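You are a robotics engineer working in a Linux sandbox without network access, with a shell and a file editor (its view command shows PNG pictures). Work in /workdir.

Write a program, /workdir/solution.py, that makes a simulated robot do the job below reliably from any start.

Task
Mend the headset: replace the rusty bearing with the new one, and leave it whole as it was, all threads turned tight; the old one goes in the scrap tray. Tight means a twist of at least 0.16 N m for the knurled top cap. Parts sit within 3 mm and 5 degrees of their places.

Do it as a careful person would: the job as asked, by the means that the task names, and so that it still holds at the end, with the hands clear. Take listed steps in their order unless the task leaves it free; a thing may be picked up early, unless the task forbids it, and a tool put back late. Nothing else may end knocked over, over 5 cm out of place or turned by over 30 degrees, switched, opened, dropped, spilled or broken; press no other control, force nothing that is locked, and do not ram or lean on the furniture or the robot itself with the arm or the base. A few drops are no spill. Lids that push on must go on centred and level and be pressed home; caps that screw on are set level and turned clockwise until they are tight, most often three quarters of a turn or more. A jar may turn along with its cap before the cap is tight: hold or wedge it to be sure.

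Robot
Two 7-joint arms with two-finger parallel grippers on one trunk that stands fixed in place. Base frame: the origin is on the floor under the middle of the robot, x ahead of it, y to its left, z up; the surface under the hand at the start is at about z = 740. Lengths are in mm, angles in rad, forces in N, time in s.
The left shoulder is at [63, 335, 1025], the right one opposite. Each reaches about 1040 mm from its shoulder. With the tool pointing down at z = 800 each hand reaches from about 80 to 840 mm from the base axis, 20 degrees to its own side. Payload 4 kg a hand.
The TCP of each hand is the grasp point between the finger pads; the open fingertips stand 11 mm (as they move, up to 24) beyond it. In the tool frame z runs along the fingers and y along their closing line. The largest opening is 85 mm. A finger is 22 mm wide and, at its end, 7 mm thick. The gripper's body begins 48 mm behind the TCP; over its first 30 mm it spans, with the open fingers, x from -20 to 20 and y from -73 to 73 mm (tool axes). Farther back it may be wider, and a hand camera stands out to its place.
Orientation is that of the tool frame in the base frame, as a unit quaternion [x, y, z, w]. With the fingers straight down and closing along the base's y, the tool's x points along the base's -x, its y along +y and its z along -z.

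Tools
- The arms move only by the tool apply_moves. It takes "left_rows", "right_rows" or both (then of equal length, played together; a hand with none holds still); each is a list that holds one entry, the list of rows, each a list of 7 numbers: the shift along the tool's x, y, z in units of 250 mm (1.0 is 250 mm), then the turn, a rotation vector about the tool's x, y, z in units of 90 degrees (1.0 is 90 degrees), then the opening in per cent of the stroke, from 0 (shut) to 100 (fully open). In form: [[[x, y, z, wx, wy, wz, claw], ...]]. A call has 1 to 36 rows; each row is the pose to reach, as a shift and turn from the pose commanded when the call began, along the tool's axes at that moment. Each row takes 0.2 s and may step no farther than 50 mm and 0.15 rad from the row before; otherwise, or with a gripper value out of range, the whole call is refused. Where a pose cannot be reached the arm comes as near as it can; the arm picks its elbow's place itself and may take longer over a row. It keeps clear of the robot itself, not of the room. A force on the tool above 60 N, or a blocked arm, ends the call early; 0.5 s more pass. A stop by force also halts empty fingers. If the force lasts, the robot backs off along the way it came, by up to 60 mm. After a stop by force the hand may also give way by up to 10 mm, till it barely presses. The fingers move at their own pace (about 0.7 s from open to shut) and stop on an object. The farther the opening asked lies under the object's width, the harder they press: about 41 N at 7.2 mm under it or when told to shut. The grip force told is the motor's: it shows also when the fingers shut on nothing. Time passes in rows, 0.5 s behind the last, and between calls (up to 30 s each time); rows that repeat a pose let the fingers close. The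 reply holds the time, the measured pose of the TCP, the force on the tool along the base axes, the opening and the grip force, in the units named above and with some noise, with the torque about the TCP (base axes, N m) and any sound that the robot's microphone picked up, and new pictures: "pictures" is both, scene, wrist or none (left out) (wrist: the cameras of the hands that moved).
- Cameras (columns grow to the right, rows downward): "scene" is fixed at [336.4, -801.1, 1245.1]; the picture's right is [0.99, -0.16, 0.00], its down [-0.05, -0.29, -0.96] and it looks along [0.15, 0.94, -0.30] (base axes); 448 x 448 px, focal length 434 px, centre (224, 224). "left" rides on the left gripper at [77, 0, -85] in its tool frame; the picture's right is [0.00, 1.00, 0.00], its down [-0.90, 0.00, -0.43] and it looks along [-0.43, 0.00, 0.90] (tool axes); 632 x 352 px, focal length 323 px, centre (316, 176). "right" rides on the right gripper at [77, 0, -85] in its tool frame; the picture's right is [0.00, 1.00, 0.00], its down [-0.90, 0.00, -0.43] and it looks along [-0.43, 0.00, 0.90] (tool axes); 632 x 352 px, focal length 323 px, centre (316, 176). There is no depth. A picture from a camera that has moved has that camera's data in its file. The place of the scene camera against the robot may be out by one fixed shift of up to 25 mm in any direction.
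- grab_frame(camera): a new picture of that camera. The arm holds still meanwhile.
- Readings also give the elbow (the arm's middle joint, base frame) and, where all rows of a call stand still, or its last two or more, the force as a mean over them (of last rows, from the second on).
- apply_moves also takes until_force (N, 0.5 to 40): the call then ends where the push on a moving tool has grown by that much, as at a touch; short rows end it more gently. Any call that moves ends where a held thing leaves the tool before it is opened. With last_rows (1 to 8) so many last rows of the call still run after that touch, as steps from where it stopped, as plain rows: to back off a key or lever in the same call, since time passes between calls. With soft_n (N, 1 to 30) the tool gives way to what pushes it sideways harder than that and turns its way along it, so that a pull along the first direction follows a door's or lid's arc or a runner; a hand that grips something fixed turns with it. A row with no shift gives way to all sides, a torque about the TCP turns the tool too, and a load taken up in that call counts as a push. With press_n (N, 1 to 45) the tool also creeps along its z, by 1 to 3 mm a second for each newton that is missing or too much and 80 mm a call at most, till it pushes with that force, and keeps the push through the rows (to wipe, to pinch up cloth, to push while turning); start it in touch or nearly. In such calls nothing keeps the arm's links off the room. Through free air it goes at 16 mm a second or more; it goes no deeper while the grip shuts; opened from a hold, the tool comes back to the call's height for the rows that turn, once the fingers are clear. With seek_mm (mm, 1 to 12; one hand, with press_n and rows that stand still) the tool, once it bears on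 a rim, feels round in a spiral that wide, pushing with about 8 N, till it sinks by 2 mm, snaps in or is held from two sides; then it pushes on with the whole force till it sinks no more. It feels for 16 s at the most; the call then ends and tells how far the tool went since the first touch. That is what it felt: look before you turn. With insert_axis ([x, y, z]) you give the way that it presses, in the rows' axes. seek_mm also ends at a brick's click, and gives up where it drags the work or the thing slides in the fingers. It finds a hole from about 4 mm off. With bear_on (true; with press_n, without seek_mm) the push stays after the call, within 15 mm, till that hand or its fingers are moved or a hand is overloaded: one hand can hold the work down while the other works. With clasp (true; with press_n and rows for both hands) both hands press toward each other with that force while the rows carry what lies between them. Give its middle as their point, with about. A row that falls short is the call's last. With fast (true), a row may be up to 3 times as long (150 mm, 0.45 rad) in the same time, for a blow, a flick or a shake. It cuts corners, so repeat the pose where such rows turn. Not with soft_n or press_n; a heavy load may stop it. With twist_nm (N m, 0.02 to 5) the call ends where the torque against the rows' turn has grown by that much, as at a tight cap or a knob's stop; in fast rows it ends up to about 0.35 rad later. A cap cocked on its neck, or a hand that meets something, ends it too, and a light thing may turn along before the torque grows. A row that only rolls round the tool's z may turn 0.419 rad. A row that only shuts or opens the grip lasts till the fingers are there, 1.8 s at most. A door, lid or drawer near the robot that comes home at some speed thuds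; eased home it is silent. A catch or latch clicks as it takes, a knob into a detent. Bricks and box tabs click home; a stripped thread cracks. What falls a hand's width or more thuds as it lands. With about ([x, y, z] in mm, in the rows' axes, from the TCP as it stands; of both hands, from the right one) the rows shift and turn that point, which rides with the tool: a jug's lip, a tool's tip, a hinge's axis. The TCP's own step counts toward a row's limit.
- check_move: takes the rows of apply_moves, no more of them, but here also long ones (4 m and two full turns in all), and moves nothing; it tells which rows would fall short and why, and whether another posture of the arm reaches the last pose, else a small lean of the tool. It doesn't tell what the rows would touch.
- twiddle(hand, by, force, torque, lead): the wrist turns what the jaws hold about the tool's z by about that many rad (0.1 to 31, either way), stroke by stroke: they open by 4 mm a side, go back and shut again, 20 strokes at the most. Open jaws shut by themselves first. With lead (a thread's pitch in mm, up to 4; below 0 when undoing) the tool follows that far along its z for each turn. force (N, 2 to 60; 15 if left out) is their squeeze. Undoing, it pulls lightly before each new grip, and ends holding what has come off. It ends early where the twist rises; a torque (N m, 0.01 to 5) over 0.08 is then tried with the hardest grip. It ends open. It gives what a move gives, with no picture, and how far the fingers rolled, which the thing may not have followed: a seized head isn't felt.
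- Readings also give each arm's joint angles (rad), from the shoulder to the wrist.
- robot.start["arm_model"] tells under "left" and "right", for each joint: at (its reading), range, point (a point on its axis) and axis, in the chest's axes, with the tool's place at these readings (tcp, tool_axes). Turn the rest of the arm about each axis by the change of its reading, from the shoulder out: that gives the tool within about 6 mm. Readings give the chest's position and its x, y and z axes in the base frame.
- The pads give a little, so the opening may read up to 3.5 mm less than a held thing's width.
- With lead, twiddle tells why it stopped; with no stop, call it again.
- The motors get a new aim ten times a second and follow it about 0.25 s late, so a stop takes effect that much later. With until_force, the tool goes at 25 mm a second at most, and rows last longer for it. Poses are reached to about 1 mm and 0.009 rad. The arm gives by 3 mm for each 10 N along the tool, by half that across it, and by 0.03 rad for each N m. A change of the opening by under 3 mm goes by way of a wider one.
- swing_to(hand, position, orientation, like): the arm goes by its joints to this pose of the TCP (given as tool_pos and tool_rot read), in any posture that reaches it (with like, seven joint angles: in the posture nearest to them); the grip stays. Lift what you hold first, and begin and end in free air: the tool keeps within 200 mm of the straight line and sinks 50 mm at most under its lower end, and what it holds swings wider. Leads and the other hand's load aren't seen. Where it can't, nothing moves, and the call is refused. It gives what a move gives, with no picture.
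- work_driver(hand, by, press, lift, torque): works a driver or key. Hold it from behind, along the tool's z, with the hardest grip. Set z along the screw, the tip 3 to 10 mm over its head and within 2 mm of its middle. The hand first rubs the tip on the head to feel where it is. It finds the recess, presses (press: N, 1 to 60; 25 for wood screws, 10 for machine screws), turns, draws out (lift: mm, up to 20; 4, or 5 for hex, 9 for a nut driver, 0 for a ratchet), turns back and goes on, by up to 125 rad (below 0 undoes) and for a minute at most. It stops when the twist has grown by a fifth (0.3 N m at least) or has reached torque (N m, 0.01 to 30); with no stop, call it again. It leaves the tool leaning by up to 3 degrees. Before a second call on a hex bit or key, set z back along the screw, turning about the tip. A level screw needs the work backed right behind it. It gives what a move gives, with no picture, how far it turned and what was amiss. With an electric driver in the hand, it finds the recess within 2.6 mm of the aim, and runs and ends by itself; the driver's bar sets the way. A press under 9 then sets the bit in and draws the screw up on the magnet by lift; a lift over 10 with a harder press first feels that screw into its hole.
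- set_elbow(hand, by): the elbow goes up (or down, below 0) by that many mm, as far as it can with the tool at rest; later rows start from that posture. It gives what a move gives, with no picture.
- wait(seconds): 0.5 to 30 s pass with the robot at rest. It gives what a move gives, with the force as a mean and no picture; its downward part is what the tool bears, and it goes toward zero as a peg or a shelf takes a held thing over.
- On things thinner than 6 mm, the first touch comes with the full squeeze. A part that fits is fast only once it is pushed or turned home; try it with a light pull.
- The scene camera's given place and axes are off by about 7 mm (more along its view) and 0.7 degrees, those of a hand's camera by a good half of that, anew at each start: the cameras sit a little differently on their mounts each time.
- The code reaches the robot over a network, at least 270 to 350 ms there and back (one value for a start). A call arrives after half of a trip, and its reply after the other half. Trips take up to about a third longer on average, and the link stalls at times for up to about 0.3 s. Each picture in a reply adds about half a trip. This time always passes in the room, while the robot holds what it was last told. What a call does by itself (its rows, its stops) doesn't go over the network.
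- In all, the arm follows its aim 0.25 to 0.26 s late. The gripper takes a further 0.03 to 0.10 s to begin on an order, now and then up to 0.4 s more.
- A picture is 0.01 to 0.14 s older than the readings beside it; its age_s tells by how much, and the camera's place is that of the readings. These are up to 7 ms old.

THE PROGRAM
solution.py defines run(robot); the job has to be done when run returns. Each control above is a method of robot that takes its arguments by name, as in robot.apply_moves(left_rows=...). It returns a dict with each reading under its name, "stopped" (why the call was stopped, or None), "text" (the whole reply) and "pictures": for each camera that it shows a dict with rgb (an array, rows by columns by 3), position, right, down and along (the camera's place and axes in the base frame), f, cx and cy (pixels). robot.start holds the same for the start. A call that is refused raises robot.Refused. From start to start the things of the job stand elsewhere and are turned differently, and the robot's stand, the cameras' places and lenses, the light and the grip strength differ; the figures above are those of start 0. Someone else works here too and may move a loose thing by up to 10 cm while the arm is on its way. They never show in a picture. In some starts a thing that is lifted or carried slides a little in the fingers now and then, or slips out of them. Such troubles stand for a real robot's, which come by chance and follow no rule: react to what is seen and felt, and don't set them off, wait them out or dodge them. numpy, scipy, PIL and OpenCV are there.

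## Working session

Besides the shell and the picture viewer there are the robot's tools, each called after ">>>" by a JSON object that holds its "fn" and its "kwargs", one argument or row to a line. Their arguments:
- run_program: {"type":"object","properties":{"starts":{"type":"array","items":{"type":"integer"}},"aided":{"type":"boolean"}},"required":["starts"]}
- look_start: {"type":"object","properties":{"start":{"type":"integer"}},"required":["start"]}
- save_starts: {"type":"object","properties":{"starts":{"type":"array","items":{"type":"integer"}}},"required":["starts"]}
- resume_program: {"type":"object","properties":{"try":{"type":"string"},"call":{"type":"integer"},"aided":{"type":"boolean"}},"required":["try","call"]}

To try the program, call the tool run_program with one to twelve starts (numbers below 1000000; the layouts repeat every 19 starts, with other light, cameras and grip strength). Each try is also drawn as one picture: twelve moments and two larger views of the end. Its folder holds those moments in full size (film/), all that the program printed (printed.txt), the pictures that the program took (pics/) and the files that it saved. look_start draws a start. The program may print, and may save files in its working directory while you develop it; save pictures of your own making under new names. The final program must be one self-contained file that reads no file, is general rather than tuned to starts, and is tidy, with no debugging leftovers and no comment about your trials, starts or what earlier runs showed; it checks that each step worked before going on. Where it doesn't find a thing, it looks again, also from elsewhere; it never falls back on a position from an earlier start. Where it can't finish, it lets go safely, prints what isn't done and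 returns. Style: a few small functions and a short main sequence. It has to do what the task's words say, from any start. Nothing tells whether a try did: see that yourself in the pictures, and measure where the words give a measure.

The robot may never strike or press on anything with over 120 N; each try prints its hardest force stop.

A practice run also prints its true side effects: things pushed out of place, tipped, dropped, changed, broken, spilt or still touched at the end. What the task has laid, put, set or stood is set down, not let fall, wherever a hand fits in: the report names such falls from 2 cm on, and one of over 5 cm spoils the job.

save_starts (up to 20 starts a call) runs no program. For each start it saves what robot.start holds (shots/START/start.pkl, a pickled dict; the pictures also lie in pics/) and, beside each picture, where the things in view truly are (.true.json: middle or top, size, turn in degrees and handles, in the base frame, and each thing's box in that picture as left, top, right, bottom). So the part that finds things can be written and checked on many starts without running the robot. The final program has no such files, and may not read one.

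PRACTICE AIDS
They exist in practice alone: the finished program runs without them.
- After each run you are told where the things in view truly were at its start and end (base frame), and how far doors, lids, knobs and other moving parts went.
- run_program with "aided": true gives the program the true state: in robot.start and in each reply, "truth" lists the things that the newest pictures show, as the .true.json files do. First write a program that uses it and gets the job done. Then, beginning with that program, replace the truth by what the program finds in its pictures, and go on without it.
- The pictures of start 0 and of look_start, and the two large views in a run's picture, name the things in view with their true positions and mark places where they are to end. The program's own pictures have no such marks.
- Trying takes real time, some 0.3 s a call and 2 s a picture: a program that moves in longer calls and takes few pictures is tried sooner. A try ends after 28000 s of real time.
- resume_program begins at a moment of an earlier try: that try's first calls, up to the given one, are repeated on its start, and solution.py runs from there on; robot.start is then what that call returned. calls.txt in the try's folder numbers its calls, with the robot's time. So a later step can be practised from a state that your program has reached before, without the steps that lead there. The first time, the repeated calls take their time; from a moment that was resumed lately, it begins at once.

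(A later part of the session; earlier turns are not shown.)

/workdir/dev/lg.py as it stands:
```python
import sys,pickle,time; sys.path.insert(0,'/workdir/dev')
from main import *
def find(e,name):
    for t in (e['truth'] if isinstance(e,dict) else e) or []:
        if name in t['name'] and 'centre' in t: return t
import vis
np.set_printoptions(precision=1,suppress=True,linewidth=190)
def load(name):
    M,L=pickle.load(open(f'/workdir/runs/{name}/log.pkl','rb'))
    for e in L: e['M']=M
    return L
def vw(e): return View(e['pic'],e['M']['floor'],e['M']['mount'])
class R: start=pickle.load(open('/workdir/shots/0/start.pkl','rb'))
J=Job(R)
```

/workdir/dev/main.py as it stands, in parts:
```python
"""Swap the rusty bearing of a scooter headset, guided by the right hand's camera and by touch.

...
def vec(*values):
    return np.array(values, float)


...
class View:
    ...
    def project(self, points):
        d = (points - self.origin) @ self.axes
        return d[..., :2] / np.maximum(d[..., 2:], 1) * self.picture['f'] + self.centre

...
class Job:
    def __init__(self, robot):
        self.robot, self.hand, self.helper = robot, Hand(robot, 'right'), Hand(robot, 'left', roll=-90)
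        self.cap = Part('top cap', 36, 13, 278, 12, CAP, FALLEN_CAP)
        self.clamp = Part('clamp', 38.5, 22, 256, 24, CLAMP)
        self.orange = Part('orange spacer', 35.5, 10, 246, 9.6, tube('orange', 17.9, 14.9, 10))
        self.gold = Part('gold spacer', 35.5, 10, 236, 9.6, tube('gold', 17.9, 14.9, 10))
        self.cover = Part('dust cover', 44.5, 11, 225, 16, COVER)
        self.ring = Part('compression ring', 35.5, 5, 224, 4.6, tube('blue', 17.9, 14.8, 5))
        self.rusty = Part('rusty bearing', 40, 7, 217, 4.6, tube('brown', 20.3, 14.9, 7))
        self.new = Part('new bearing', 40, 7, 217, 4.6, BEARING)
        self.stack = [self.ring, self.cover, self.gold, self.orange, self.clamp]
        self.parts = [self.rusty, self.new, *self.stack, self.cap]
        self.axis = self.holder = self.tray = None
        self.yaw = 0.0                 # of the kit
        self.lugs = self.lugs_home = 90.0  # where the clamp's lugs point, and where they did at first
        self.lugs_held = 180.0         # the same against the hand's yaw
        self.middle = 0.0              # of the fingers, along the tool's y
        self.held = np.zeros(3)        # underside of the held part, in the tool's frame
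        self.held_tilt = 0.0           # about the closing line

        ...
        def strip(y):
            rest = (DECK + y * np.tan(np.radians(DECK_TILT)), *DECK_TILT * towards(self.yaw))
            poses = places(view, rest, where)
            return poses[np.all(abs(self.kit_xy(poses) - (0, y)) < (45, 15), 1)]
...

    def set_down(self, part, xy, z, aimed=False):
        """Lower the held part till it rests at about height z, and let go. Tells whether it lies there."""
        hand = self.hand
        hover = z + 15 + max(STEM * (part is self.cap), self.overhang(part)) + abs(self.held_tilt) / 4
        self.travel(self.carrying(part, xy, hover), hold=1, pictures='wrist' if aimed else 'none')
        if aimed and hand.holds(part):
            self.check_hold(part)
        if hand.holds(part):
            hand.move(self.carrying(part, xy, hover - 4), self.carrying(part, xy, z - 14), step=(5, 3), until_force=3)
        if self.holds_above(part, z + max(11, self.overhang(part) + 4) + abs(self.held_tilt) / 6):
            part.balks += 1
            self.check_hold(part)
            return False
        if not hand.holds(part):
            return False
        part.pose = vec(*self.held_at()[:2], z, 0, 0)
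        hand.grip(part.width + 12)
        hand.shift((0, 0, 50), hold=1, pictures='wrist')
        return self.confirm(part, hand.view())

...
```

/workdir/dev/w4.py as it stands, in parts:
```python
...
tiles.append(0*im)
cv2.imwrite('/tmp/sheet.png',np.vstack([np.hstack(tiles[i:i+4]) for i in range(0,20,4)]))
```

```bash
cd /workdir/dev; cat > w7.py <<'E'
from lg import *
import glob,os
out=[]
for d in sorted(glob.glob('/workdir/runs/04[06]_*')):
    name=os.path.basename(d); L=load(name)
    for i,e in enumerate(L):
        c=' '.join(e['ctx'])
        last=e['ctx'][-1] if e['ctx'] else ''
        if last.startswith('examine') or ('top cap' in last and last.startswith(('locate','set_down','put_on','turn_over'))) or (last.startswith('locate') and name.startswith('046') and name[9:] in ('167','219','243','233') and ('clamp' in last or 'orange' in last)):
            if name.startswith('040') and 'new bearing' in last: continue
            if name[9:] in ('243','211') and e['t']>740: continue
            e['run'],e['i']=name,i; out.append(e)
pickle.dump(out,open('set46.pkl','wb')); print(len(out))
E
python3 w7.py; cat > w8.py <<'E'
from lg import *
S=pickle.load(open('set46.pkl','rb')); tiles=[]
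KEY={'top cap': 'top cap', 'clamp': 'clamp', 'orange spacer': 'orange', 'gold spacer': 'gold', 'dust cover': 'dust', 'compression ring': 'compression', 'rusty bearing': 'rusty', 'new bearing': 'new bearing'}
seen={}
for k,e in enumerate(S):
    last=e['ctx'][-1]; part=last.split('(')[1].split(',')[0].strip(')'); t=find(e,KEY[part])
    if not t or not last.startswith(('examine','set_down')): continue
    if (part=='top cap' and t['tilt']>10) or 50<t['tilt']<130 or (part=='dust cover'):
        key=(e['run'],part,last[:3],round(t['tilt']/20)); seen[key]=seen.get(key,0)+1
        if seen[key]>(1 if part=='dust cover' else 2): continue
        v=vw(e); px=v.project(vec(*t['centre'])-(0,0,752)); im=cv2.getRectSubPix(v.rgb[...,::-1].astype(np.uint8),(130,130),tuple(map(float,px))); im=cv2.resize(im,(180,180))
        cv2.putText(im,f"{k} {e['run'][9:]} t{t['tilt']:.0f}",(2,12),0,0.45,(0,255,255),1); tiles.append(im)
while len(tiles)%8: tiles.append(0*tiles[0])
cv2.imwrite('/tmp/sheet.png',np.vstack([np.hstack(tiles[i:i+8]) for i in range(0,len(tiles),8)]))
E
python3 w8.py
```

```text
414
```

View /tmp/sheet.png

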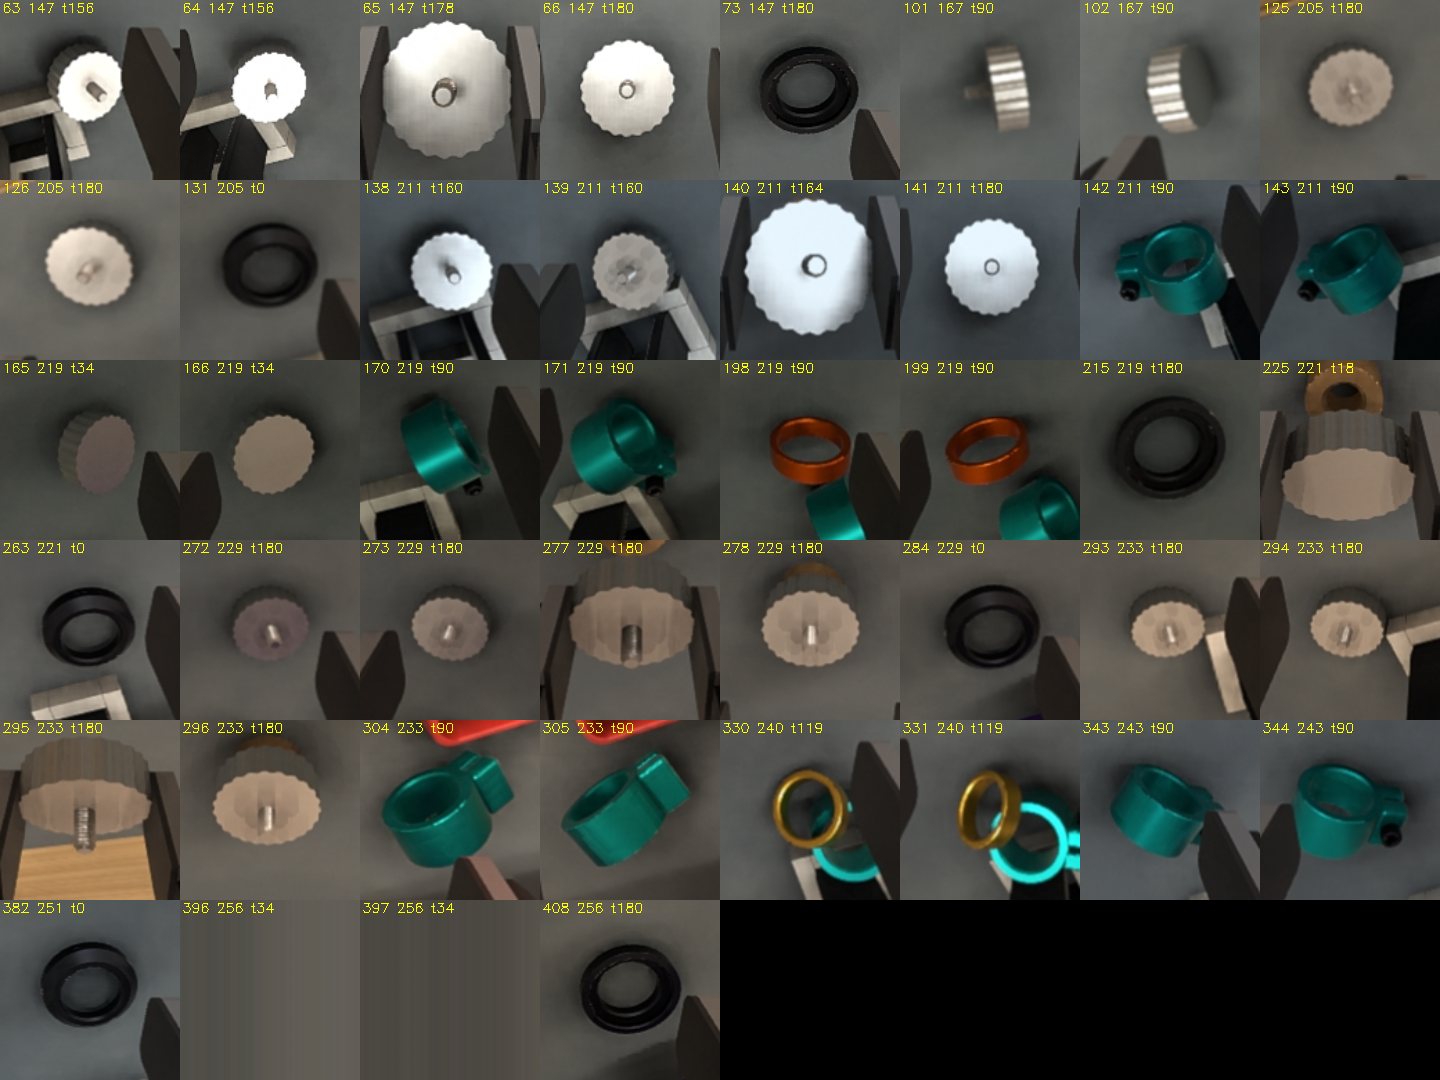

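```bash
cd /workdir; ls dev; wc -l dev/main.py; sed -n 1,400p dev/main.py
```

```text
a.py
an37.py
an38.py
b.py
base.py
build.sh
cam.py
capset.pkl
capset.py
collect.py
drop.py
dump.py
ed.py
el.py
el2.py
ins.py
ins2.py
lg.py
m.py
main.py
motion.py
mounts.pkl
pa.py
pb.py
pc.py
pd.py
pe.py
pf.py
post.py
set46.pkl
sheet.py
st.py
t1.py
t10.py
t11.py
t12.py
t13.py
t14.py
t2.py
t3.py
t4.py
t5.py
t6.py
t7.py
t8.py
t9.py
u1.py
u2.py
u3.py
u4.py
u5.py
u6.py
v1.py
v2.py
v3.py
v3b.py
v4.py
v5.py
v6.py
v6a.py
v7.py
v8.py
v8a.py
v9.py
vis.py
w1.py
w2.py
w3.py
w4.py
w5.py
w6.py
w7.py
w8.py
wrap.py
1098 dev/main.py
"""Swap the rusty bearing of a scooter headset, guided by the right hand's camera and by touch.

Lengths are in mm and angles in degrees. Heights count from the top of the kit's mat.
The pose of a part is (x, y, z, tilt about x, tilt about y) of the middle of its underside;
that of a hand is (x, y, z, yaw, lean about the closing line).
"""
import contextlib
import itertools
from dataclasses import dataclass, field

import cv2
import numpy as np
from scipy.optimize import least_squares
from scipy.spatial.transform import Rotation as Rot

BENCH, TRAY_FLOOR, PEDESTAL, HOLDER_TOP, STEERER_TOP = -12, 4, 10, 14, 276
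LOW, HIGH = 70, 320                # heights at which the hand travels
YAW = -20                          # of the working hand, clear of the wrist's stop
STEM, THREAD = 10, 4               # lengths of the cap's stem, and of the part of it that screws in
FEELER = 32.5                      # opening at which the fingertips pass the steerer, but not the parts on it
TIGHT = 0.16                       # N m

# In the kit's frame: the steerer is the origin, and the deck runs along y.
HOLDER_BEARING = -128.8            # direction in which the cap's holder stands
GROUND = (-290, -325), (95, 640)   # corners of the mat with its margin, where a lost part is sought
DECK, DECK_TILT = 49, 8            # height of the deck's plane at the steerer, and its rise toward the tail
LANE, FRONT = (-145, 0), (-15, -165)  # where the hand goes up and down, and where it passes round the fork
SPOTS = [(-150, -210), (-180, 120), (-180, 185), (-80, -205), (-200, -50), (-205, 30), (-115, 120)]
LOOKOUTS = [(-150, 0, 240, YAW, 0), (-190, 180, 210, YAW, 0), (-170, -170, 210, YAW, 0), (-150, 90, 90, YAW, -25),
            (-150, 280, 90, YAW, -25), (10, -130, 200, -270, 0), (-150, 280, 150, -290, 0), (-80, -100, HIGH, YAW, -20),
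            (-120, -150, 250, -120, 0), (-150, 130, HIGH, YAW, -20)]
# The steerer, the down tube, the deck, its prop, and the bench beyond the mat: x, y from, y to, radius, bottom, top.
OBSTACLES = [(0, 0, 0, 25, 0, 295), (0, 0, 70, 25, 100, 215), (0, 70, 140, 25, 50, 165), (0, 150, 560, 54, 48, 95),
             (0, 440, 440, 55, 0, 50), (170, -100, 560, 60, 0, 200)]
SHOE = (0, 0, 0, 32, 0, 12)        # under the fork

# Balls round the hand, in the tool's frame: x, y, z, radius.
HAND = np.array([(0, s * y, z, r) for s in (-1, 1) for y, z, r in ((30, 12, 11), (38, -15, 14), (48, -50, 22))]
                + [(0, 0, -z, 42) for z in (100, 150, 200, 250, 300)] + [(-38, 0, -90, 24), (77, 0, -90, 22)]
                + [(58, y, -141, 22) for y in (-25, 25)])
SHOULDER, ARM, WRIST = (62, -335, 1025), 725, 310  # the right arm's reach, and how far its wrist is behind the TCP
POSTURE = [0, 0.5, -0.5, 1.2, 0.3, 1.7, 2]         # joint angles far from the stops, in rad

# Ranges of hue, saturation and brightness (that of the mat is 1).
COLOURS = dict(wood=(20, 45, 0.3, 0.7, 0.8, 3), red=(-12, 9, 0.5, 1, 0.7, 4), teal=(150, 195, 0.4, 1, 0.3, 4),
               orange=(10, 27, 0.62, 1, 0.9, 4), gold=(29, 52, 0.56, 1, 0.8, 4), blue=(205, 238, 0.35, 1, 0.4, 4),
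               brown=(5, 30, 0.25, 0.7, 0.25, 1.25), black=(-30, 330, 0, 0.45, 0, 0.62),
               steel=(-30, 330, 0, 0.36, 0, 9), light=(-30, 330, 0, 0.3, 1.15, 9),
               silver=[(-30, 330, 0, 0.3, 1.2, 9), (-10, 45, 0.08, 0.3, 0.8, 9)])

WHOLE, NEAR, FAR = 0, 1, -1        # the half of a circle that shows, as seen from the camera


class Stuck(Exception):
    """A step that could not be done."""


@dataclass
class Shape:
    colour: str
    face: tuple                    # radius and height of a circle that has the colour
    edges: list                    # radius, height and visible half of each sharp circle
    least: float = 0.3             # the score that tells it from other things
    tint: float = 0.0              # extra weight on changes of colour, for a thing that mirrors the room


@dataclass(eq=False)
class Part:
    name: str
    width: float
    height: float
    seat: float                    # height of its underside in the headset
    bite: float                    # how far below its top the fingertips can reach there
    shape: Shape
    fallen: Shape = None           # what to look for in a search, if not that shape
    pose: np.ndarray = None        # where it is known to lie, off the steerer
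    flipped: bool = False
    balks: int = 0                 # times that it met something too soon when set down
    searches: int = 0              # times that it was sought everywhere in vain
    missed: list = field(default_factory=list)  # grasps that did not get it
    sought: list = field(default_factory=list)  # places and yaws of close looks that did not show it

    @property
    def top(self):
        return self.seat + self.height


def tube(colour, outer, inner, height):
    return Shape(colour, ((outer + inner) / 2, height),
                 [(outer, height - 0.5, FAR), (outer, 0.5, NEAR), (inner, height - 0.5, NEAR), (inner, 0.5, FAR)])


HOLDER = Shape('wood', (9.5, 14), [(13, 14, WHOLE), (5.85, 12.5, WHOLE)])
STEERER = Shape('steel', (9, 0), [(13.5, -0.5, WHOLE), (3.7, -0.5, WHOLE)])
CAP = Shape('light', (12, 13), [(17.6, 13, WHOLE)], 0.43)
FALLEN_CAP = Shape('silver', CAP.face, CAP.edges + [(17.8, 0, NEAR)], 0.45, 6)
CLAMP = Shape('teal', (17.2, 22), [(18.95, 21.5, FAR), (14.65, 20.25, WHOLE), (14, 1.75, FAR)])
COVER = Shape('black', (19, 8), [(22.8, 0, NEAR), (22.5, 6.8, FAR), (14.7, 10, NEAR), (14.4, 5.2, FAR)], 0.35)
BEARING = Shape('steel', (17.6, 7), [(18.85, 7, WHOLE), (16.5, 7, WHOLE), (14.85, 6.5, NEAR), (20.2, 6.5, FAR)], 0.43)


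def vec(*values):
    return np.array(values, float)


def wrap(angle, middle=0.0):
    return (angle - middle + 180) % 360 - 180 + middle


def heading(way):
    return np.degrees(np.arctan2(way[1], way[0]))


def towards(angle):
    return vec(np.cos(np.radians(angle)), np.sin(np.radians(angle)))


def apart(a, b):
    """Distance on the level between points or poses."""
    return np.linalg.norm(a[..., :2] - b[..., :2], axis=-1)


def near(point, radius):
    return lambda poses: apart(poses, point) < radius


def raised(pose, z):
    return np.r_[pose[:2], max(pose[2], z), pose[3:]]


def tilt_of(poses):
    tilts = np.asarray(poses)[..., 3:]
    return Rot.from_rotvec(np.concatenate([tilts, 0 * tilts[..., :1]], -1), degrees=True)


# ---------------------------------------------------------------- seeing

class View:
    """A picture of the hand camera, with the camera's true mount allowed for."""

    def __init__(self, picture, floor, mount):
        self.picture, self.floor = picture, floor
        self.centre = vec(picture['cx'], picture['cy'])
        self.rgb = np.asarray(picture['rgb'], np.float32)
        self.slopes, self.masks = {}, {}
        soft = cv2.GaussianBlur(self.rgb, (0, 0), 0.7)
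        bright = soft.max(2)
        grey = soft[(soft.min(2) > 0.75 * bright) & (bright > 55) & (bright < 135)]
        self.hsv = cv2.cvtColor(soft / (np.median(grey, 0) if len(grey) else np.float32(90)), cv2.COLOR_RGB2HSV)
        self.hsv[..., 0] = wrap(self.hsv[..., 0], 150)
        self.remount(mount)

    def remount(self, mount):
        axes = np.array([self.picture[k] for k in ('right', 'down', 'along')], float).T
        self.origin = vec(*self.picture['position']) - (0, 0, self.floor) + axes @ mount[:3]
        self.axes = axes @ Rot.from_rotvec(mount[3:], degrees=True).as_matrix()

    def project(self, points):
        d = (points - self.origin) @ self.axes
        return d[..., :2] / np.maximum(d[..., 2:], 1) * self.picture['f'] + self.centre

    def on_level(self, pixels, z):
        rays = np.c_[(pixels - self.centre) / self.picture['f'], np.ones(len(pixels))] @ self.axes.T
        return self.origin + rays * (z - self.origin[2]) / np.minimum(rays[:, 2:], -0.05)

    def mask(self, colour):
        if colour not in self.masks:
            fits = [np.all((self.hsv >= ranges[:, 0]) & (self.hsv <= ranges[:, 1]), 2)
                    for ranges in np.reshape(COLOURS[colour], (-1, 3, 2))]
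            self.masks[colour] = np.any(fits, 0).astype(np.float32)
        return self.masks[colour]

    def slope(self, blur, tint):
        if (blur, tint) not in self.slopes:
            soft = cv2.GaussianBlur(np.sqrt(self.rgb + 4), (0, 0), blur)
            soft = np.dstack([soft, tint * np.clip(soft[..., 0] - soft[..., 2], -0.5, 1.5)]) if tint else soft
            self.slopes[blur, tint] = [cv2.Sobel(soft, cv2.CV_32F, dx, 1 - dx) * blur / 8 for dx in (1, 0)]
        return self.slopes[blur, tint]

    def blob(self, colour, z):
        """The largest patch of a colour, as points at height z."""
        count, labels, stats, _ = cv2.connectedComponentsWithStats(self.mask(colour).astype(np.uint8))
        if count < 2:
            return np.zeros((0, 3))
        return self.on_level(np.argwhere(labels == 1 + stats[1:, 4].argmax())[:, ::-1] + 0.5, z)


def sample(image, pixels):
    return cv2.remap(image, (pixels - 0.5).astype(np.float32), None, cv2.INTER_LINEAR)


def circles(sizes, poses, count):
    """Points, outward and forward directions of circles (radius, height) on a part at each pose."""
    out = np.tile(np.c_[towards(np.arange(count) * 360 / count).T, np.zeros(count)], (len(sizes), 1))
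    radius, height = np.repeat([size[:2] for size in sizes], count, 0).T
    turn = tilt_of(poses).as_matrix().transpose(0, 2, 1)
    points = out * radius[:, None] + np.outer(height, (0, 0, 1))
    return points @ turn + poses[:, None, :3], out @ turn, np.cross((0, 0, 1), out) @ turn


def colour_score(view, shape, poses):
    """How much of the shape's face has its colour, for each pose; none of it if the face is seen edge-on."""
    points, out, forward = circles([shape.face], poses, 16)
    sight = view.origin - points[:, 0]
    shows = np.sum(np.cross(out[:, 0], forward[:, 0]) * sight, 1) > 0.38 * np.linalg.norm(sight, axis=1)
    return sample(view.mask(shape.colour), view.project(points)).mean(1) * shows


def edge_score(view, shape, poses, blur, count=48):
    """How well the picture's edges follow the shape's circles, from 0 to 1, for each pose."""
    points, out, forward = circles(shape.edges, poses, count)
    pixels = view.project(points)
    way = view.project(points + 0.1 * forward) - pixels
    way /= np.linalg.norm(way, axis=-1, keepdims=True) + 1e-9
    gx, gy = (sample(slope, pixels) for slope in view.slope(blur, shape.tint))
    across = np.linalg.norm(gx * way[..., 1:] - gy * way[..., :1], axis=-1)
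    along = np.linalg.norm(gx * way[..., :1] + gy * way[..., 1:], axis=-1)
    edge = np.maximum(across - along, 0)
    side = np.repeat([e[2] for e in shape.edges], count)
    facing = np.sum(out * (view.origin - points), -1) / np.linalg.norm(view.origin - points, axis=-1)
    weight = np.where(side == WHOLE, 1, np.clip(side * facing * 10 + 0.1, 0, 1))
    return np.sum(weight * edge / (edge + 0.6), 1) / np.sum(weight, 1)


def refine(views, shape, pose, free):
    """Climb to the best pose along the free directions. Gives the pose and its score."""
    steps, size = np.array(list(itertools.product((0, -1, 1), repeat=len(free)))) @ np.array(free, float), 0.5
    for _ in range(60):
        scores = np.mean([edge_score(view, shape, pose + size * steps, 1.0) for view in views], 0)
        pose = pose + size * steps[scores.argmax()]
        size /= 1 if scores.argmax() else 2
        if size < 0.05:
            break
    return pose, scores.max() * np.mean([colour_score(view, shape, pose[None])[0] for view in views]) ** 0.5


def in_batches(score, poses):
    """Score many poses with little memory."""
    return np.concatenate([[], *(score(poses[i:i + 1000]) for i in range(0, len(poses), 1000))])


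def shortlist(views, shape, poses, blur, count, keep):
    colour = in_batches(lambda some: colour_score(views[-1], shape, some), poses)
    poses, weight = poses[colour > 0.3], colour[colour > 0.3] ** 0.5
    edges = in_batches(lambda some: sum(edge_score(view, shape, some, blur, count) for view in views), poses)
    return poses[np.argsort(-edges * weight)[:keep]]


def best_fit(views, shape, poses, free=np.eye(5)[:2]):
    """The best pose that can be climbed to from any of many, and its score."""
    poses = shortlist(views, shape, shortlist(views, shape, poses, 2.0, 14, 400), 1.0, 36, 4)
    return max((refine(views, shape, pose, free) for pose in poses), key=score_of, default=(None, 0.0))


def score_of(found):
    return found[1]


def places(view, rest, where):
    """Poses within a region, two pixels apart, that have the same rest: a height and two tilts."""
    rows, columns = view.rgb.shape[:2]
    points = view.on_level(np.mgrid[0:columns:2, 0:rows:2].reshape(2, -1).T, rest[0])
    points = points[where(points)]
    return np.c_[points, np.tile(rest[1:], (len(points), 1))]


def detect(view, shape, rest, where):
    """The best pose of a shape that rests in a known way within a region, and its score."""
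    return best_fit([view], shape, places(view, rest, where))


def rim_depth(shape, tilt):
    return shape.edges[0][0] * np.sin(np.radians(tilt))


def leaning(view, shape, tilts, where):
    """Poses within a region in which a shape leans with its rim on the mat."""
    return np.concatenate([places(view, (rim_depth(shape, tilt), *tilt * towards(way)), where)
                           for tilt in tilts for way in range(0, 360, 24)])


def triangulate(views, shape, where):
    """The best pose of a shape that lies flat, or else leans, and its score."""
    flat = max((best_fit(views, shape, places(views[-1], (z, 0, 0), where))
                for z in (BENCH, 0, TRAY_FLOOR, PEDESTAL, HOLDER_TOP)), key=score_of)
    pose, score = best_fit(views, shape, leaning(views[-1], shape, (17, 30, 45), where), np.diag((1, 1, 1, 3, 3)))
    tilt = np.linalg.norm(pose[3:]) if score > flat[1] + 0.03 else 0
    return (pose, score) if 8 < tilt < 65 and pose[2] > rim_depth(shape, tilt) - 3 else flat


def lug_heading(view, pose):
    """Direction in which the clamp's two lugs point."""
    angles = np.arange(0, 360, 0.5)
    points = circles([(r, h) for r in (25, 27, 29) for h in (14, 17, 20)], pose[None], len(angles))[0]
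    teal = sample(view.mask('teal'), view.project(points)).reshape(-1, len(angles)).mean(0)
    rough = angles[np.argmax([teal[abs(wrap(angles - a)) < 20].sum() for a in angles])]
    close = abs(wrap(angles - rough)) < 35
    return rough + np.average(wrap(angles - rough)[close], weights=teal[close] + 1e-9)


def spot_tray(view):
    red = view.blob('red', 15)
    if len(red) < 500:
        return None
    middle, sides, _ = cv2.minAreaRect(red[:, :2].astype(np.float32))
    return vec(*middle) if 75 < min(sides) < 125 and 100 < max(sides) < 160 else None


# ---------------------------------------------------------------- moving

def attitude(yaw, lean=0.0):
    return Rot.from_euler('ZY', (yaw, 180 + lean), degrees=True)


def backed(pose, distance):
    """A hand's pose, drawn back along the fingers."""
    return np.r_[pose[:3] - attitude(*pose[3:]).apply((0, 0, distance)), pose[3:]]


def reach(gap):
    """How far the fingertips stand beyond the TCP at an opening."""
    return np.sqrt(57.15 ** 2 - (gap / 2 - 5) ** 2) - 32.8


class Hand:
    """One arm, moved through poses in the base frame, with its gripper rolled by a fixed angle."""

    def __init__(self, robot, side, roll=0.0):
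        self.robot, self.side = robot, side
        self.roll = Rot.from_euler('z', roll, degrees=True)
        self.floor = 740.0 - BENCH
        self.mount = np.zeros(6)
        wound = robot.start[side + '_joint angles'][6] < 0  # the wrist stands a full turn from its usual angle
        self.goal = vec(0, 0, 0, roll + wound * (360 if side == 'left' else -360), 0)
        self.resync(robot.start)

    def read(self, reply):
        self.reply, self.stopped = reply, reply['stopped']
        self.pos = vec(*reply[self.side + '_tool_pos']) - (0, 0, self.floor)
        self.rot = Rot.from_quat(reply[self.side + '_tool_rot'])
        self.opening = reply[self.side + '_opening']
        self.force, self.torque = vec(*reply[self.side + '_ft_force']), vec(*reply[self.side + '_ft_torque'])

    def resync(self, reply, gap=None):
        """Take the measured pose for the commanded one."""
        self.read(reply)
        _, across, along = (self.rot * self.roll.inv()).as_matrix().T
        yaw = wrap(heading(across) - 90, self.goal[3])
        self.goal = vec(*self.pos, yaw, heading((-along[2], -along[:2] @ towards(yaw))))
        self.aim, self.aim_rot, self.gain = self.pos, self.rot, 0.9
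        self.gap = self.opening if gap is None else gap

    def send(self, poses, **options):
        back, turns = self.aim_rot.inv(), [attitude(*p[3:]) * self.roll for p in poses]
        rows = [[*back.apply(p[:3] - self.aim) / 250, *(back * turn).as_rotvec(degrees=True) / 90,
                 min(self.gap / 0.85, 100)] for p, turn in zip(poses, turns)]
        self.read(self.robot.apply_moves(**{self.side + '_rows': [np.array(rows).tolist()]}, **options))
        self.goal, off = poses[-1], (turns[-1].inv() * self.rot).as_rotvec()
        if self.stopped or np.linalg.norm(self.pos - self.goal[:3]) > 6 or np.linalg.norm(off) > 0.07:
            self.resync(self.reply, self.gap)
            return False
        self.aim = self.goal[:3] + self.gain * (self.pos - self.goal[:3])
        self.aim_rot, self.gain = turns[-1] * Rot.from_rotvec(self.gain * off), 0.35
        return True

    def move(self, *poses, gap=None, step=40.0, hold=0, pictures='none', **options):
        """Go straight through poses, which keep what they leave out. Tells whether the hand got there."""
        self.gap = self.gap if gap is None else gap
        path = [self.goal]
        for pose, size in zip(poses, np.broadcast_to(step, len(poses))):
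            pose = np.r_[pose, path[-1][len(pose):]]
            way = pose - path[-1]
            count = np.ceil(max(np.linalg.norm(way[:3]) / size, np.linalg.norm(way[3:]) / 7.6) - 0.01)
            path += list(np.linspace(path[-1], pose, int(count) + 1)[1:])
        path, shortfalls = (path[1:] or path) + [path[-1]] * hold, 0
        while path:
            now = list(itertools.takewhile(lambda p: abs(p[3] - self.goal[3]) < 140, path[:36]))
            if not self.send(now, pictures='none' if path[len(now):] else pictures, **options):
                shortfalls += 1
                rest = np.array(path[np.linalg.norm(np.array(now) - self.goal, axis=1).argmin():])
                astray = np.any(np.abs(rest[0] - self.goal) > (25, 25, 25, 5, 5))
                if self.stopped or self.pushes() or astray or shortfalls > 2:
                    return False
                path = list(rest)
            else:
                path = path[len(now):]
        return True

    def stand_by(self, pose):
        """Rise to a pose in free air, and there leave a posture that would run a joint into its stop."""
        self.move(raised(self.goal, HIGH), pose)
        reply, side = self.reply, self.side
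        joints = vec(*reply[side + '_joint angles'])
        if joints[1] < 0 or np.abs(joints - POSTURE).max() > 2:
            with contextlib.suppress(self.robot.Refused):
                self.resync(self.robot.swing_to(hand=side, position=reply[side + '_tool_pos'],
                                                orientation=reply[side + '_tool_rot'], like=POSTURE), self.gap)

    def shift(self, way, **options):
        return self.move(self.goal[:3] + way, **options)
```

```bash
cd /workdir; sed -n 400,780p dev/main.py
```

```text
        return self.move(self.goal[:3] + way, **options)

    def settle(self, pose):
        """Come at a pose from above till the hand is right there."""
        for _ in range(4):
            if self.pushes() or (apart(self.pos, pose) < 0.9 and abs(self.pos[2] - pose[2]) < 0.4):
                return
            self.move(raised(pose, pose[2] + 2), pose)

    def grip(self, gap, **options):
        self.move(gap=gap, hold=2, **options)

    def pushes(self):
        return np.linalg.norm(self.force) > 6

    def holds(self, part):
        return self.gap < part.width - 5 and abs(self.opening - part.width) < 2.5

    def stay(self, count=2, pictures='none', **options):
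        rows = [[0, 0, 0, 0, 0, 0, min(self.gap / 0.85, 100)]] * count
        self.resync(self.robot.apply_moves(**{self.side + '_rows': [rows]}, pictures=pictures, **options), self.gap)

    def view(self):
        if self.side not in (self.reply.get('pictures') or {}):
            self.stay(pictures='wrist')
        return View(self.reply['pictures'][self.side], self.floor, self.mount)


# ---------------------------------------------------------------- the job

class Job:
    def __init__(self, robot):
        self.robot, self.hand, self.helper = robot, Hand(robot, 'right'), Hand(robot, 'left', roll=-90)
        self.cap = Part('top cap', 36, 13, 278, 12, CAP, FALLEN_CAP)
        self.clamp = Part('clamp', 38.5, 22, 256, 24, CLAMP)
        self.orange = Part('orange spacer', 35.5, 10, 246, 9.6, tube('orange', 17.9, 14.9, 10))
        self.gold = Part('gold spacer', 35.5, 10, 236, 9.6, tube('gold', 17.9, 14.9, 10))
        self.cover = Part('dust cover', 44.5, 11, 225, 16, COVER)
        self.ring = Part('compression ring', 35.5, 5, 224, 4.6, tube('blue', 17.9, 14.8, 5))
        self.rusty = Part('rusty bearing', 40, 7, 217, 4.6, tube('brown', 20.3, 14.9, 7))
        self.new = Part('new bearing', 40, 7, 217, 4.6, BEARING)
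        self.stack = [self.ring, self.cover, self.gold, self.orange, self.clamp]
        self.parts = [self.rusty, self.new, *self.stack, self.cap]
        self.axis = self.holder = self.tray = None
        self.yaw = 0.0                 # of the kit
        self.lugs = self.lugs_home = 90.0  # where the clamp's lugs point, and where they did at first
        self.lugs_held = 180.0         # the same against the hand's yaw
        self.middle = 0.0              # of the fingers, along the tool's y
        self.held = np.zeros(3)        # underside of the held part, in the tool's frame
        self.held_tilt = 0.0           # about the closing line

    # ---- getting about

    def in_kit(self, x, y):
        return self.axis + x * towards(self.yaw) + y * towards(self.yaw + 90)

    def kit_xy(self, points):
        return (points[..., :2] - self.axis) @ np.array([towards(self.yaw), towards(self.yaw + 90)]).T

    def over(self, xy, z, yaw=YAW):
        """The hand's pose that has the middle of its fingers over a point."""
        return vec(*(xy[:2] - self.middle * towards(yaw + 90)), z, yaw, 0)

    def clearance(self, pose, obstacles=OBSTACLES):
        """Room between obstacles and the hand at a pose."""
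        balls = attitude(*pose[3:]).apply(HAND[:, :3]) + pose[:3]
        (x, y), z = self.kit_xy(balls).T, balls[:, 2]

        def room(x0, y0, y1, radius, bottom, top):
            beside = np.maximum(np.hypot(x - x0, y - np.clip(y, y0, y1)) - radius, 0)
            return (np.hypot(beside, z - np.clip(z, bottom, top)) - HAND[:, 3]).min()
        return min(room(*obstacle) for obstacle in obstacles)

    def awkwardness(self, pose):
        """How unfit a pose is: near the frame, out of reach, leaning, or turned far."""
        wrist = backed(pose, WRIST)[:3] + (0, 0, self.hand.floor)
        return (3 * max(15 - self.clearance(pose), 0) + 3 * max(np.linalg.norm(wrist - SHOULDER) - ARM, 0)
                + abs(pose[4]) / 3 + abs(pose[3] - YAW) / 100 + 30 * (abs(pose[3] + 160) > 155))

    def detour(self, start, goal):
        """The plainest way round the frame that has room."""
        def way(*vias):
            poses = [vec(*self.in_kit(*via), max(start[2], goal[2]), goal[3], 0) for via in vias]
            return [start, *(np.r_[pose[:3], start[3], 0] for pose in poses[:1]), *poses, goal]

        def room(poses):
            return min(20, *(self.clearance(p) for a, b in zip(poses, poses[1:]) for p in np.linspace(a, b, 15)))
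        return max((way(), way(LANE), way(FRONT), way(LANE, FRONT), way(FRONT, LANE)), key=room)

    def route(self, start, goal):
        """The way between two poses: over the frame when high, round it when low, and up or down in the lane."""
        def overhead(pose):
            return pose[2] > HIGH - 30 or apart(pose, self.axis) < 15
        if apart(start, goal) < 8 and np.abs(start - goal)[3:].max() < 5:
            return []
        if overhead(goal):
            return [raised(start, HIGH), raised(goal, HIGH)] if overhead(start) else self.route(goal, start)[::-1]
        if not overhead(start):
            return self.detour(raised(start, LOW), raised(goal, LOW))
        lane = vec(*self.in_kit(*LANE), max(goal[2], LOW), goal[3], 0)
        return [raised(start, HIGH), raised(lane, HIGH), *self.detour(lane, raised(goal, LOW))]

    def travel(self, goal, **options):
        """Go to a pose, and feel the way over the last stretch if that ends close by the frame."""
        route = self.route(self.hand.goal, goal)
        if len(route) > 1 and goal[2] < HIGH - 30 and self.clearance(goal) < 12:
            return (self.hand.move(*route[:-1], gap=options.get('gap'))
                    and self.hand.move(goal, until_force=8, **options))
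        return self.hand.move(*route, goal, **options)

    def look_from(self, pose, gap=None):
        self.travel(pose, gap=gap, hold=1, pictures='wrist')
        return self.hand.view()

    # ---- finding the kit

    def survey(self):
        self.stow_helper()
        self.holder = self.look_for('holder', self.spot_holder)
        self.set_axis(self.look_for('top cap', self.spot_cap))
        self.tray = self.look_for('scrap tray', spot_tray)
        self.hand.stand_by(vec(470, -170, 430, 0, 0))
        self.calibrate()
        while not self.locate(self.new):
            print('Looking again for the new bearing.')
        self.sight_cap()

    def stow_helper(self):
        self.helper.stand_by(vec(430, 590, 450, 20, 0))

    def look_for(self, name, finder):
        """Look from where the hand is, and then from high over the bench, till the finder gives something."""
        found = finder(self.hand.view())
        for x, y in ((450, -60), (450, -240), (450, 140), (330, 140), (330, -60)):
            if found is None:
                self.hand.move(raised(self.hand.goal, HIGH), vec(x, y, 430, 0, 0), hold=1, pictures='wrist')
                found = finder(self.hand.view())
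        if found is None:
            raise Stuck(f'the {name} is not to be seen')
        return found

    def spot_holder(self, view):
        pose, score = detect(view, HOLDER, (0, 0, 0), near(view.origin, 700))
        return pose if score > 0.45 else None

    def spot_cap(self, view):
        teal = view.blob('teal', self.clamp.top - 8)
        if len(teal) < 60 or abs(apart(teal.mean(0), self.holder) - 167) > 50:
            return None
        pose, score = detect(view, CAP, (self.cap.seat, 0, 0), near(teal.mean(0), 35))
        return pose if score > 0.35 else None

    def set_axis(self, pose):
        self.axis = pose[:2]
        self.yaw = wrap(heading(self.holder[:2] - self.axis) - HOLDER_BEARING)

    def calibrate(self):
        """Find the camera's true mount from views of the holder, and the mat's height by touching that."""
        hand, views = self.hand, []
        self.travel(self.over(self.holder, 110))
        for x, y, z, yaw in [(0, 0, 110, 0), (45, -15, 165, 0), (-60, -35, 125, 0), (20, 30, 85, 0), (0, 0, 65, 0),
                             (0, 0, 65, -90), (-45, -15, 145, -90), (-40, -30, 145, -180), (0, 0, 65, -180)]:
            place = self.holder[:2] + self.in_kit(x, y) - self.axis
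            hand.move(self.over(place, z, YAW + yaw), hold=2, pictures='wrist')
            view = hand.view()
            pose, score = detect(view, HOLDER, (0, 0, 0), near(self.holder, 30))
            if score > 0.45:
                views.append((view, view.project(pose[:3] + (0, 0, HOLDER_TOP))))
        if len(views) < 6:
            raise Stuck('the camera could not be calibrated')
        self.solve_mount(views)
        hand.move(self.over(self.holder, 65), gap=14)
        if hand.move(self.over(self.holder, 46), self.over(self.holder, 22), step=(5, 1.5), until_force=3):
            raise Stuck('the holder was not felt')
        hand.floor = self.helper.floor = hand.floor + hand.pos[2] - reach(14) - HOLDER_TOP
        hand.resync(hand.reply)
        self.helper.resync(hand.reply)
        self.solve_mount(views)

    def solve_mount(self, views):
        def errors(x):
            for view, _ in views:
                view.floor = self.hand.floor
                view.remount(x[:6])
            seen = [view.project(vec(*x[6:], HOLDER_TOP)) - pixel for view, pixel in views]
            return np.r_[np.ravel(seen) / 0.3, x[:3] / 8, x[3:6] / 0.6]
        best = least_squares(errors, np.r_[self.hand.mount, self.holder[:2]], loss='soft_l1').x
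        self.hand.mount, self.holder = best[:6], best[6:]

    def sight_cap(self):
        """Measure the steerer's axis on the cap, from two sides, and how the clamp is turned."""
        for _ in range(3):
            views = [self.look_from(self.over(self.axis, HIGH, yaw), gap=60) for yaw in (YAW, -90)]
            seen = [detect(view, CAP, (self.cap.seat, 0, 0), near(self.axis, 25)) for view in views]
            if min(score for _, score in seen) > 0.35 and apart(seen[0][0], seen[1][0]) < 1.5:
                self.set_axis((seen[0][0] + seen[1][0]) / 2)
                self.lugs = self.lugs_home = lug_heading(views[1], vec(*self.axis, self.clamp.seat, 0, 0))
                return
            self.set_axis(self.look_for('top cap', self.spot_cap))
        raise Stuck('the top cap could not be measured')

    def follow_kit(self, view):
        """See that the steerer stands where it did, and go by its new place if not. Tells whether it has moved."""
        tops = [(STEERER, STEERER_TOP), (CAP, self.cap.seat), (CAP, self.cap.seat + THREAD)]
        for radius in (2, 110):
            pose, score = max((detect(view, shape, (z, 0, 0), near(self.axis, radius)) for shape, z in tops),
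                              key=score_of)
            if score > (0.3 if radius == 2 else 0.55):
                way = pose[:2] - self.axis
                if np.linalg.norm(way) < 3:
                    return False
                self.axis, self.holder = self.axis + way, self.holder + way
                return True
        return False

    # ---- finding a loose part

    def neighbours(self, part):
        """Places of the other things that are known to lie about."""
        return [p.pose[:2] for p in self.parts if p.pose is not None and p is not part]

    def note_pose(self, part, view, pose):
        part.pose = pose
        if part is self.clamp:
            self.lugs = lug_heading(view, pose)

    def confirm(self, part, view):
        """Tells whether the part lies as it is thought to, and corrects its place."""
        pose, score = detect(view, part.shape, part.pose[2:], near(part.pose, 6))
        if score > part.shape.least:
            self.note_pose(part, view, pose)
        return score > part.shape.least

    def close_look(self, part):
        return self.confirm(part, self.look_from(backed(self.grasp_for(part), 50), gap=part.width + 14))

    def locate(self, part):
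        """See how a loose part lies, looking round for it if need be. Tells whether it was found."""
        if part.pose is not None:
            if (not part.missed and self.close_look(part)) or self.examine(part, part.pose):
                return True
        for x, y, *pose in LOOKOUTS:
            view, wrong = self.look_from(vec(*self.in_kit(x, y), *pose), gap=85), []
            for _ in range(2):
                guess = self.guess(part, view, wrong)
                if guess is None:
                    break
                if self.examine(part, guess):
                    return True
                wrong.append(guess)
        part.searches += 1
        if part.searches == 3:
            raise Stuck(f'the {part.name} is not to be seen')
        return False

    def on_deck(self, view, where):
        """Poses within a region in which a part lies flat on the deck."""
        def strip(y):
            rest = (DECK + y * np.tan(np.radians(DECK_TILT)), *DECK_TILT * towards(self.yaw))
            poses = places(view, rest, where)
            return poses[np.all(abs(self.kit_xy(poses) - (0, y)) < (45, 15), 1)]
        return np.concatenate([strip(y) for y in range(185, 560, 30)])

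    def guess(self, part, view, wrong):
        """The likeliest place of a part in a picture taken from afar."""
        def where(poses, berth=18):
            inside = np.all((self.kit_xy(poses) > GROUND[0]) & (self.kit_xy(poses) < GROUND[1]), 1)
            free = [apart(poses, place) > berth for place in self.neighbours(part) + wrong + [self.axis]]
            return np.all(free + [inside, apart(poses, view.origin) < 400], 0)
        shape = part.fallen or part.shape
        pose, score = max(detect(view, shape, (0, 0, 0), where), best_fit([view], shape, self.on_deck(view, where)),
                          key=score_of)
        if score < shape.least:
            tilted = best_fit([view], shape, leaning(view, shape, [33], where))
            pose, score = tilted if tilted[1] > shape.least else (pose, score)
        return pose if score > 0.7 * shape.least and where(pose[None], 8) else None

    def vantage(self, part, place):
        """Two poses side by side from which the camera has a free view of a place, from a new side if it can."""
        def pair(yaw, back):
            middle = place[:2] - back * towards(yaw)
            return [self.over(middle + side * towards(yaw + 90), 100, yaw) for side in (-50, 50)]

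        def cost(poses):
            below_camera = [pose - (*50 * towards(pose[3]), 40, 0, 0) for pose in poses]
            stale = sum(apart(place, old) < 30 and abs(wrap(poses[0][3] - old[2])) < 70 for old in part.sought)
            return sum(map(self.awkwardness, poses + below_camera)) + apart(poses[0], place) / 100 + 15 * stale
        return min((pair(yaw, back) for yaw in YAW - 45 * np.arange(7) for back in (0, 45, 80)), key=cost)

    def examine(self, part, guess):
        """Look closely at a place, from two sides if on the bench. Tells whether the part is there, and notes how."""
        if guess[2] > DECK:
            part.pose, part.flipped = guess, part is self.cap
            part.pose = part.pose if self.close_look(part) else None
            return part.pose is not None
        vantage = self.vantage(part, guess)
        if min(map(self.clearance, vantage)) < -5:
            return False
        views = [self.look_from(pose, gap=85) for pose in vantage]

        def where(poses, radius=25):
            others = [place for place in self.neighbours(part) if apart(place, guess) > 4]
            return np.all([apart(poses, guess) < radius] + [apart(poses, place) > 8 for place in others], 0)
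        shape = part.fallen or part.shape
        pose, score = triangulate(views, shape, where)
        if score < shape.least or not where(pose, 50):
            part.pose = None
            part.sought.append(np.r_[guess[:2], vantage[0][3]])
            return False
        part.flipped = part is self.cap and pose[2] < STEM - 3 and not pose[3:].any()
        self.note_pose(part, views[-1], pose)
        return True

    # ---- in the hand

    def note_hold(self, part, pose):
        """Note how a part that has just been gripped at a pose sits in the fingers."""
        hand = self.hand
        self.held = hand.rot.inv().apply(pose[:3] - hand.pos)
        self.held[1], self.held_tilt = self.middle, pose[3:] @ towards(hand.goal[3] + 90) - hand.goal[4]
        if part is self.clamp:
            self.lugs_held = self.lugs - hand.goal[3]
        part.pose, part.missed, part.sought = None, [], []

    def close_on(self, part, pose):
        self.hand.grip(part.width - 10)
        if self.hand.holds(part):
            self.note_hold(part, pose)
        return self.hand.holds(part)

    def held_at(self):
        return self.hand.pos + self.hand.rot.apply(self.held)

    def overhang(self, part):
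        """How far the fingertips stand out beyond the held part."""
        return reach(part.width) - self.held[2]

    def holds_above(self, part, z):
        return self.hand.holds(part) and self.held_at()[2] > z

    def check_hold(self, part):
        """See where the part sits in the fingers: at the noted depth and tilt, unless it has plainly slid."""
        hand, shape = self.hand, part.shape
        view, (x, y, z) = hand.view(), np.c_[hand.rot.as_matrix().T, np.zeros((3, 2))]
        noted = np.r_[self.held_at(), (hand.goal[4] + self.held_tilt) * y[:2]]
        sight, pivot = np.r_[noted[:3] - view.origin, 0, 0] / 70, np.r_[-x[:3] * part.height / 28, 2 * y[:2]]
        grid = noted + np.mgrid[-6:6:0.8, -0.8:0.9:0.8, -14:6:1.0].reshape(3, -1).T @ np.array([x, y, z])
        pose, score = best_fit([view], shape, grid, [x, y, sight])
        tilted = max((best_fit([view], shape, grid + k * pivot, [x, y, sight, pivot]) for k in (-7, -2.5, 2.5, 7)),
                     key=score_of)
        if tilted[1] > max(score + 0.055, 0.45):
            pose = tilted[0]
            self.held_tilt = pose[3:] @ y[:2] - hand.goal[4]
        elif score < 0.3:
            return
        elif abs((pose - noted) @ z) < 1.7:
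            pose, _ = refine([view], shape, pose + (pose - noted) @ z * (0.7 * x - z), [x, y])
        self.held = hand.rot.inv().apply(pose[:3] - hand.pos)
        if part is self.clamp:
            self.lugs_held = lug_heading(view, pose) - hand.goal[3]

    def carrying(self, part, xy, z):
        """The hand's pose that has the held part as upright as it can, with its underside at a point."""
        yaw = wrap(self.lugs_home - self.lugs_held, -155) if part is self.clamp else YAW
        turn = (yaw, np.clip(-self.held_tilt, *(-28, 36) if part is self.cap else (-20, 20)))
        return vec(*(vec(*xy[:2], z) - attitude(*turn).apply(self.held)), *turn)

    def turn_over(self, part):
        """Pass an upside-down part to the left hand, face to face, which sets it down right way up."""
        hand, helper, rest = self.hand, self.helper, self.free_spot(part, (-170, 45))
        self.travel(vec(self.axis[0] - 160, -20, 210, -90, 0))
        if hand.move(vec(*hand.goal[:4], 90), hold=1, pictures='wrist') and hand.holds(part):
            self.check_hold(part)
            taking = vec(*self.held_at() + (0, reach(part.width) - part.height - 1, 0), 90, 90)
            helper.move(taking + (0, 110, 150, 0, -60), taking + (0, 40, 0, 0, 0), gap=part.width + 18)
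            helper.move(taking, step=5, until_force=6)
            helper.grip(part.width - 10)
            (hand if helper.holds(part) else helper).grip(part.width + 18)
            hand.shift((0, -60, 0), step=15)
        hand.move(self.over(self.in_kit(-150, -200), 220))
        hand.resync(self.robot.set_elbow(hand='right', by=300), hand.gap)
```

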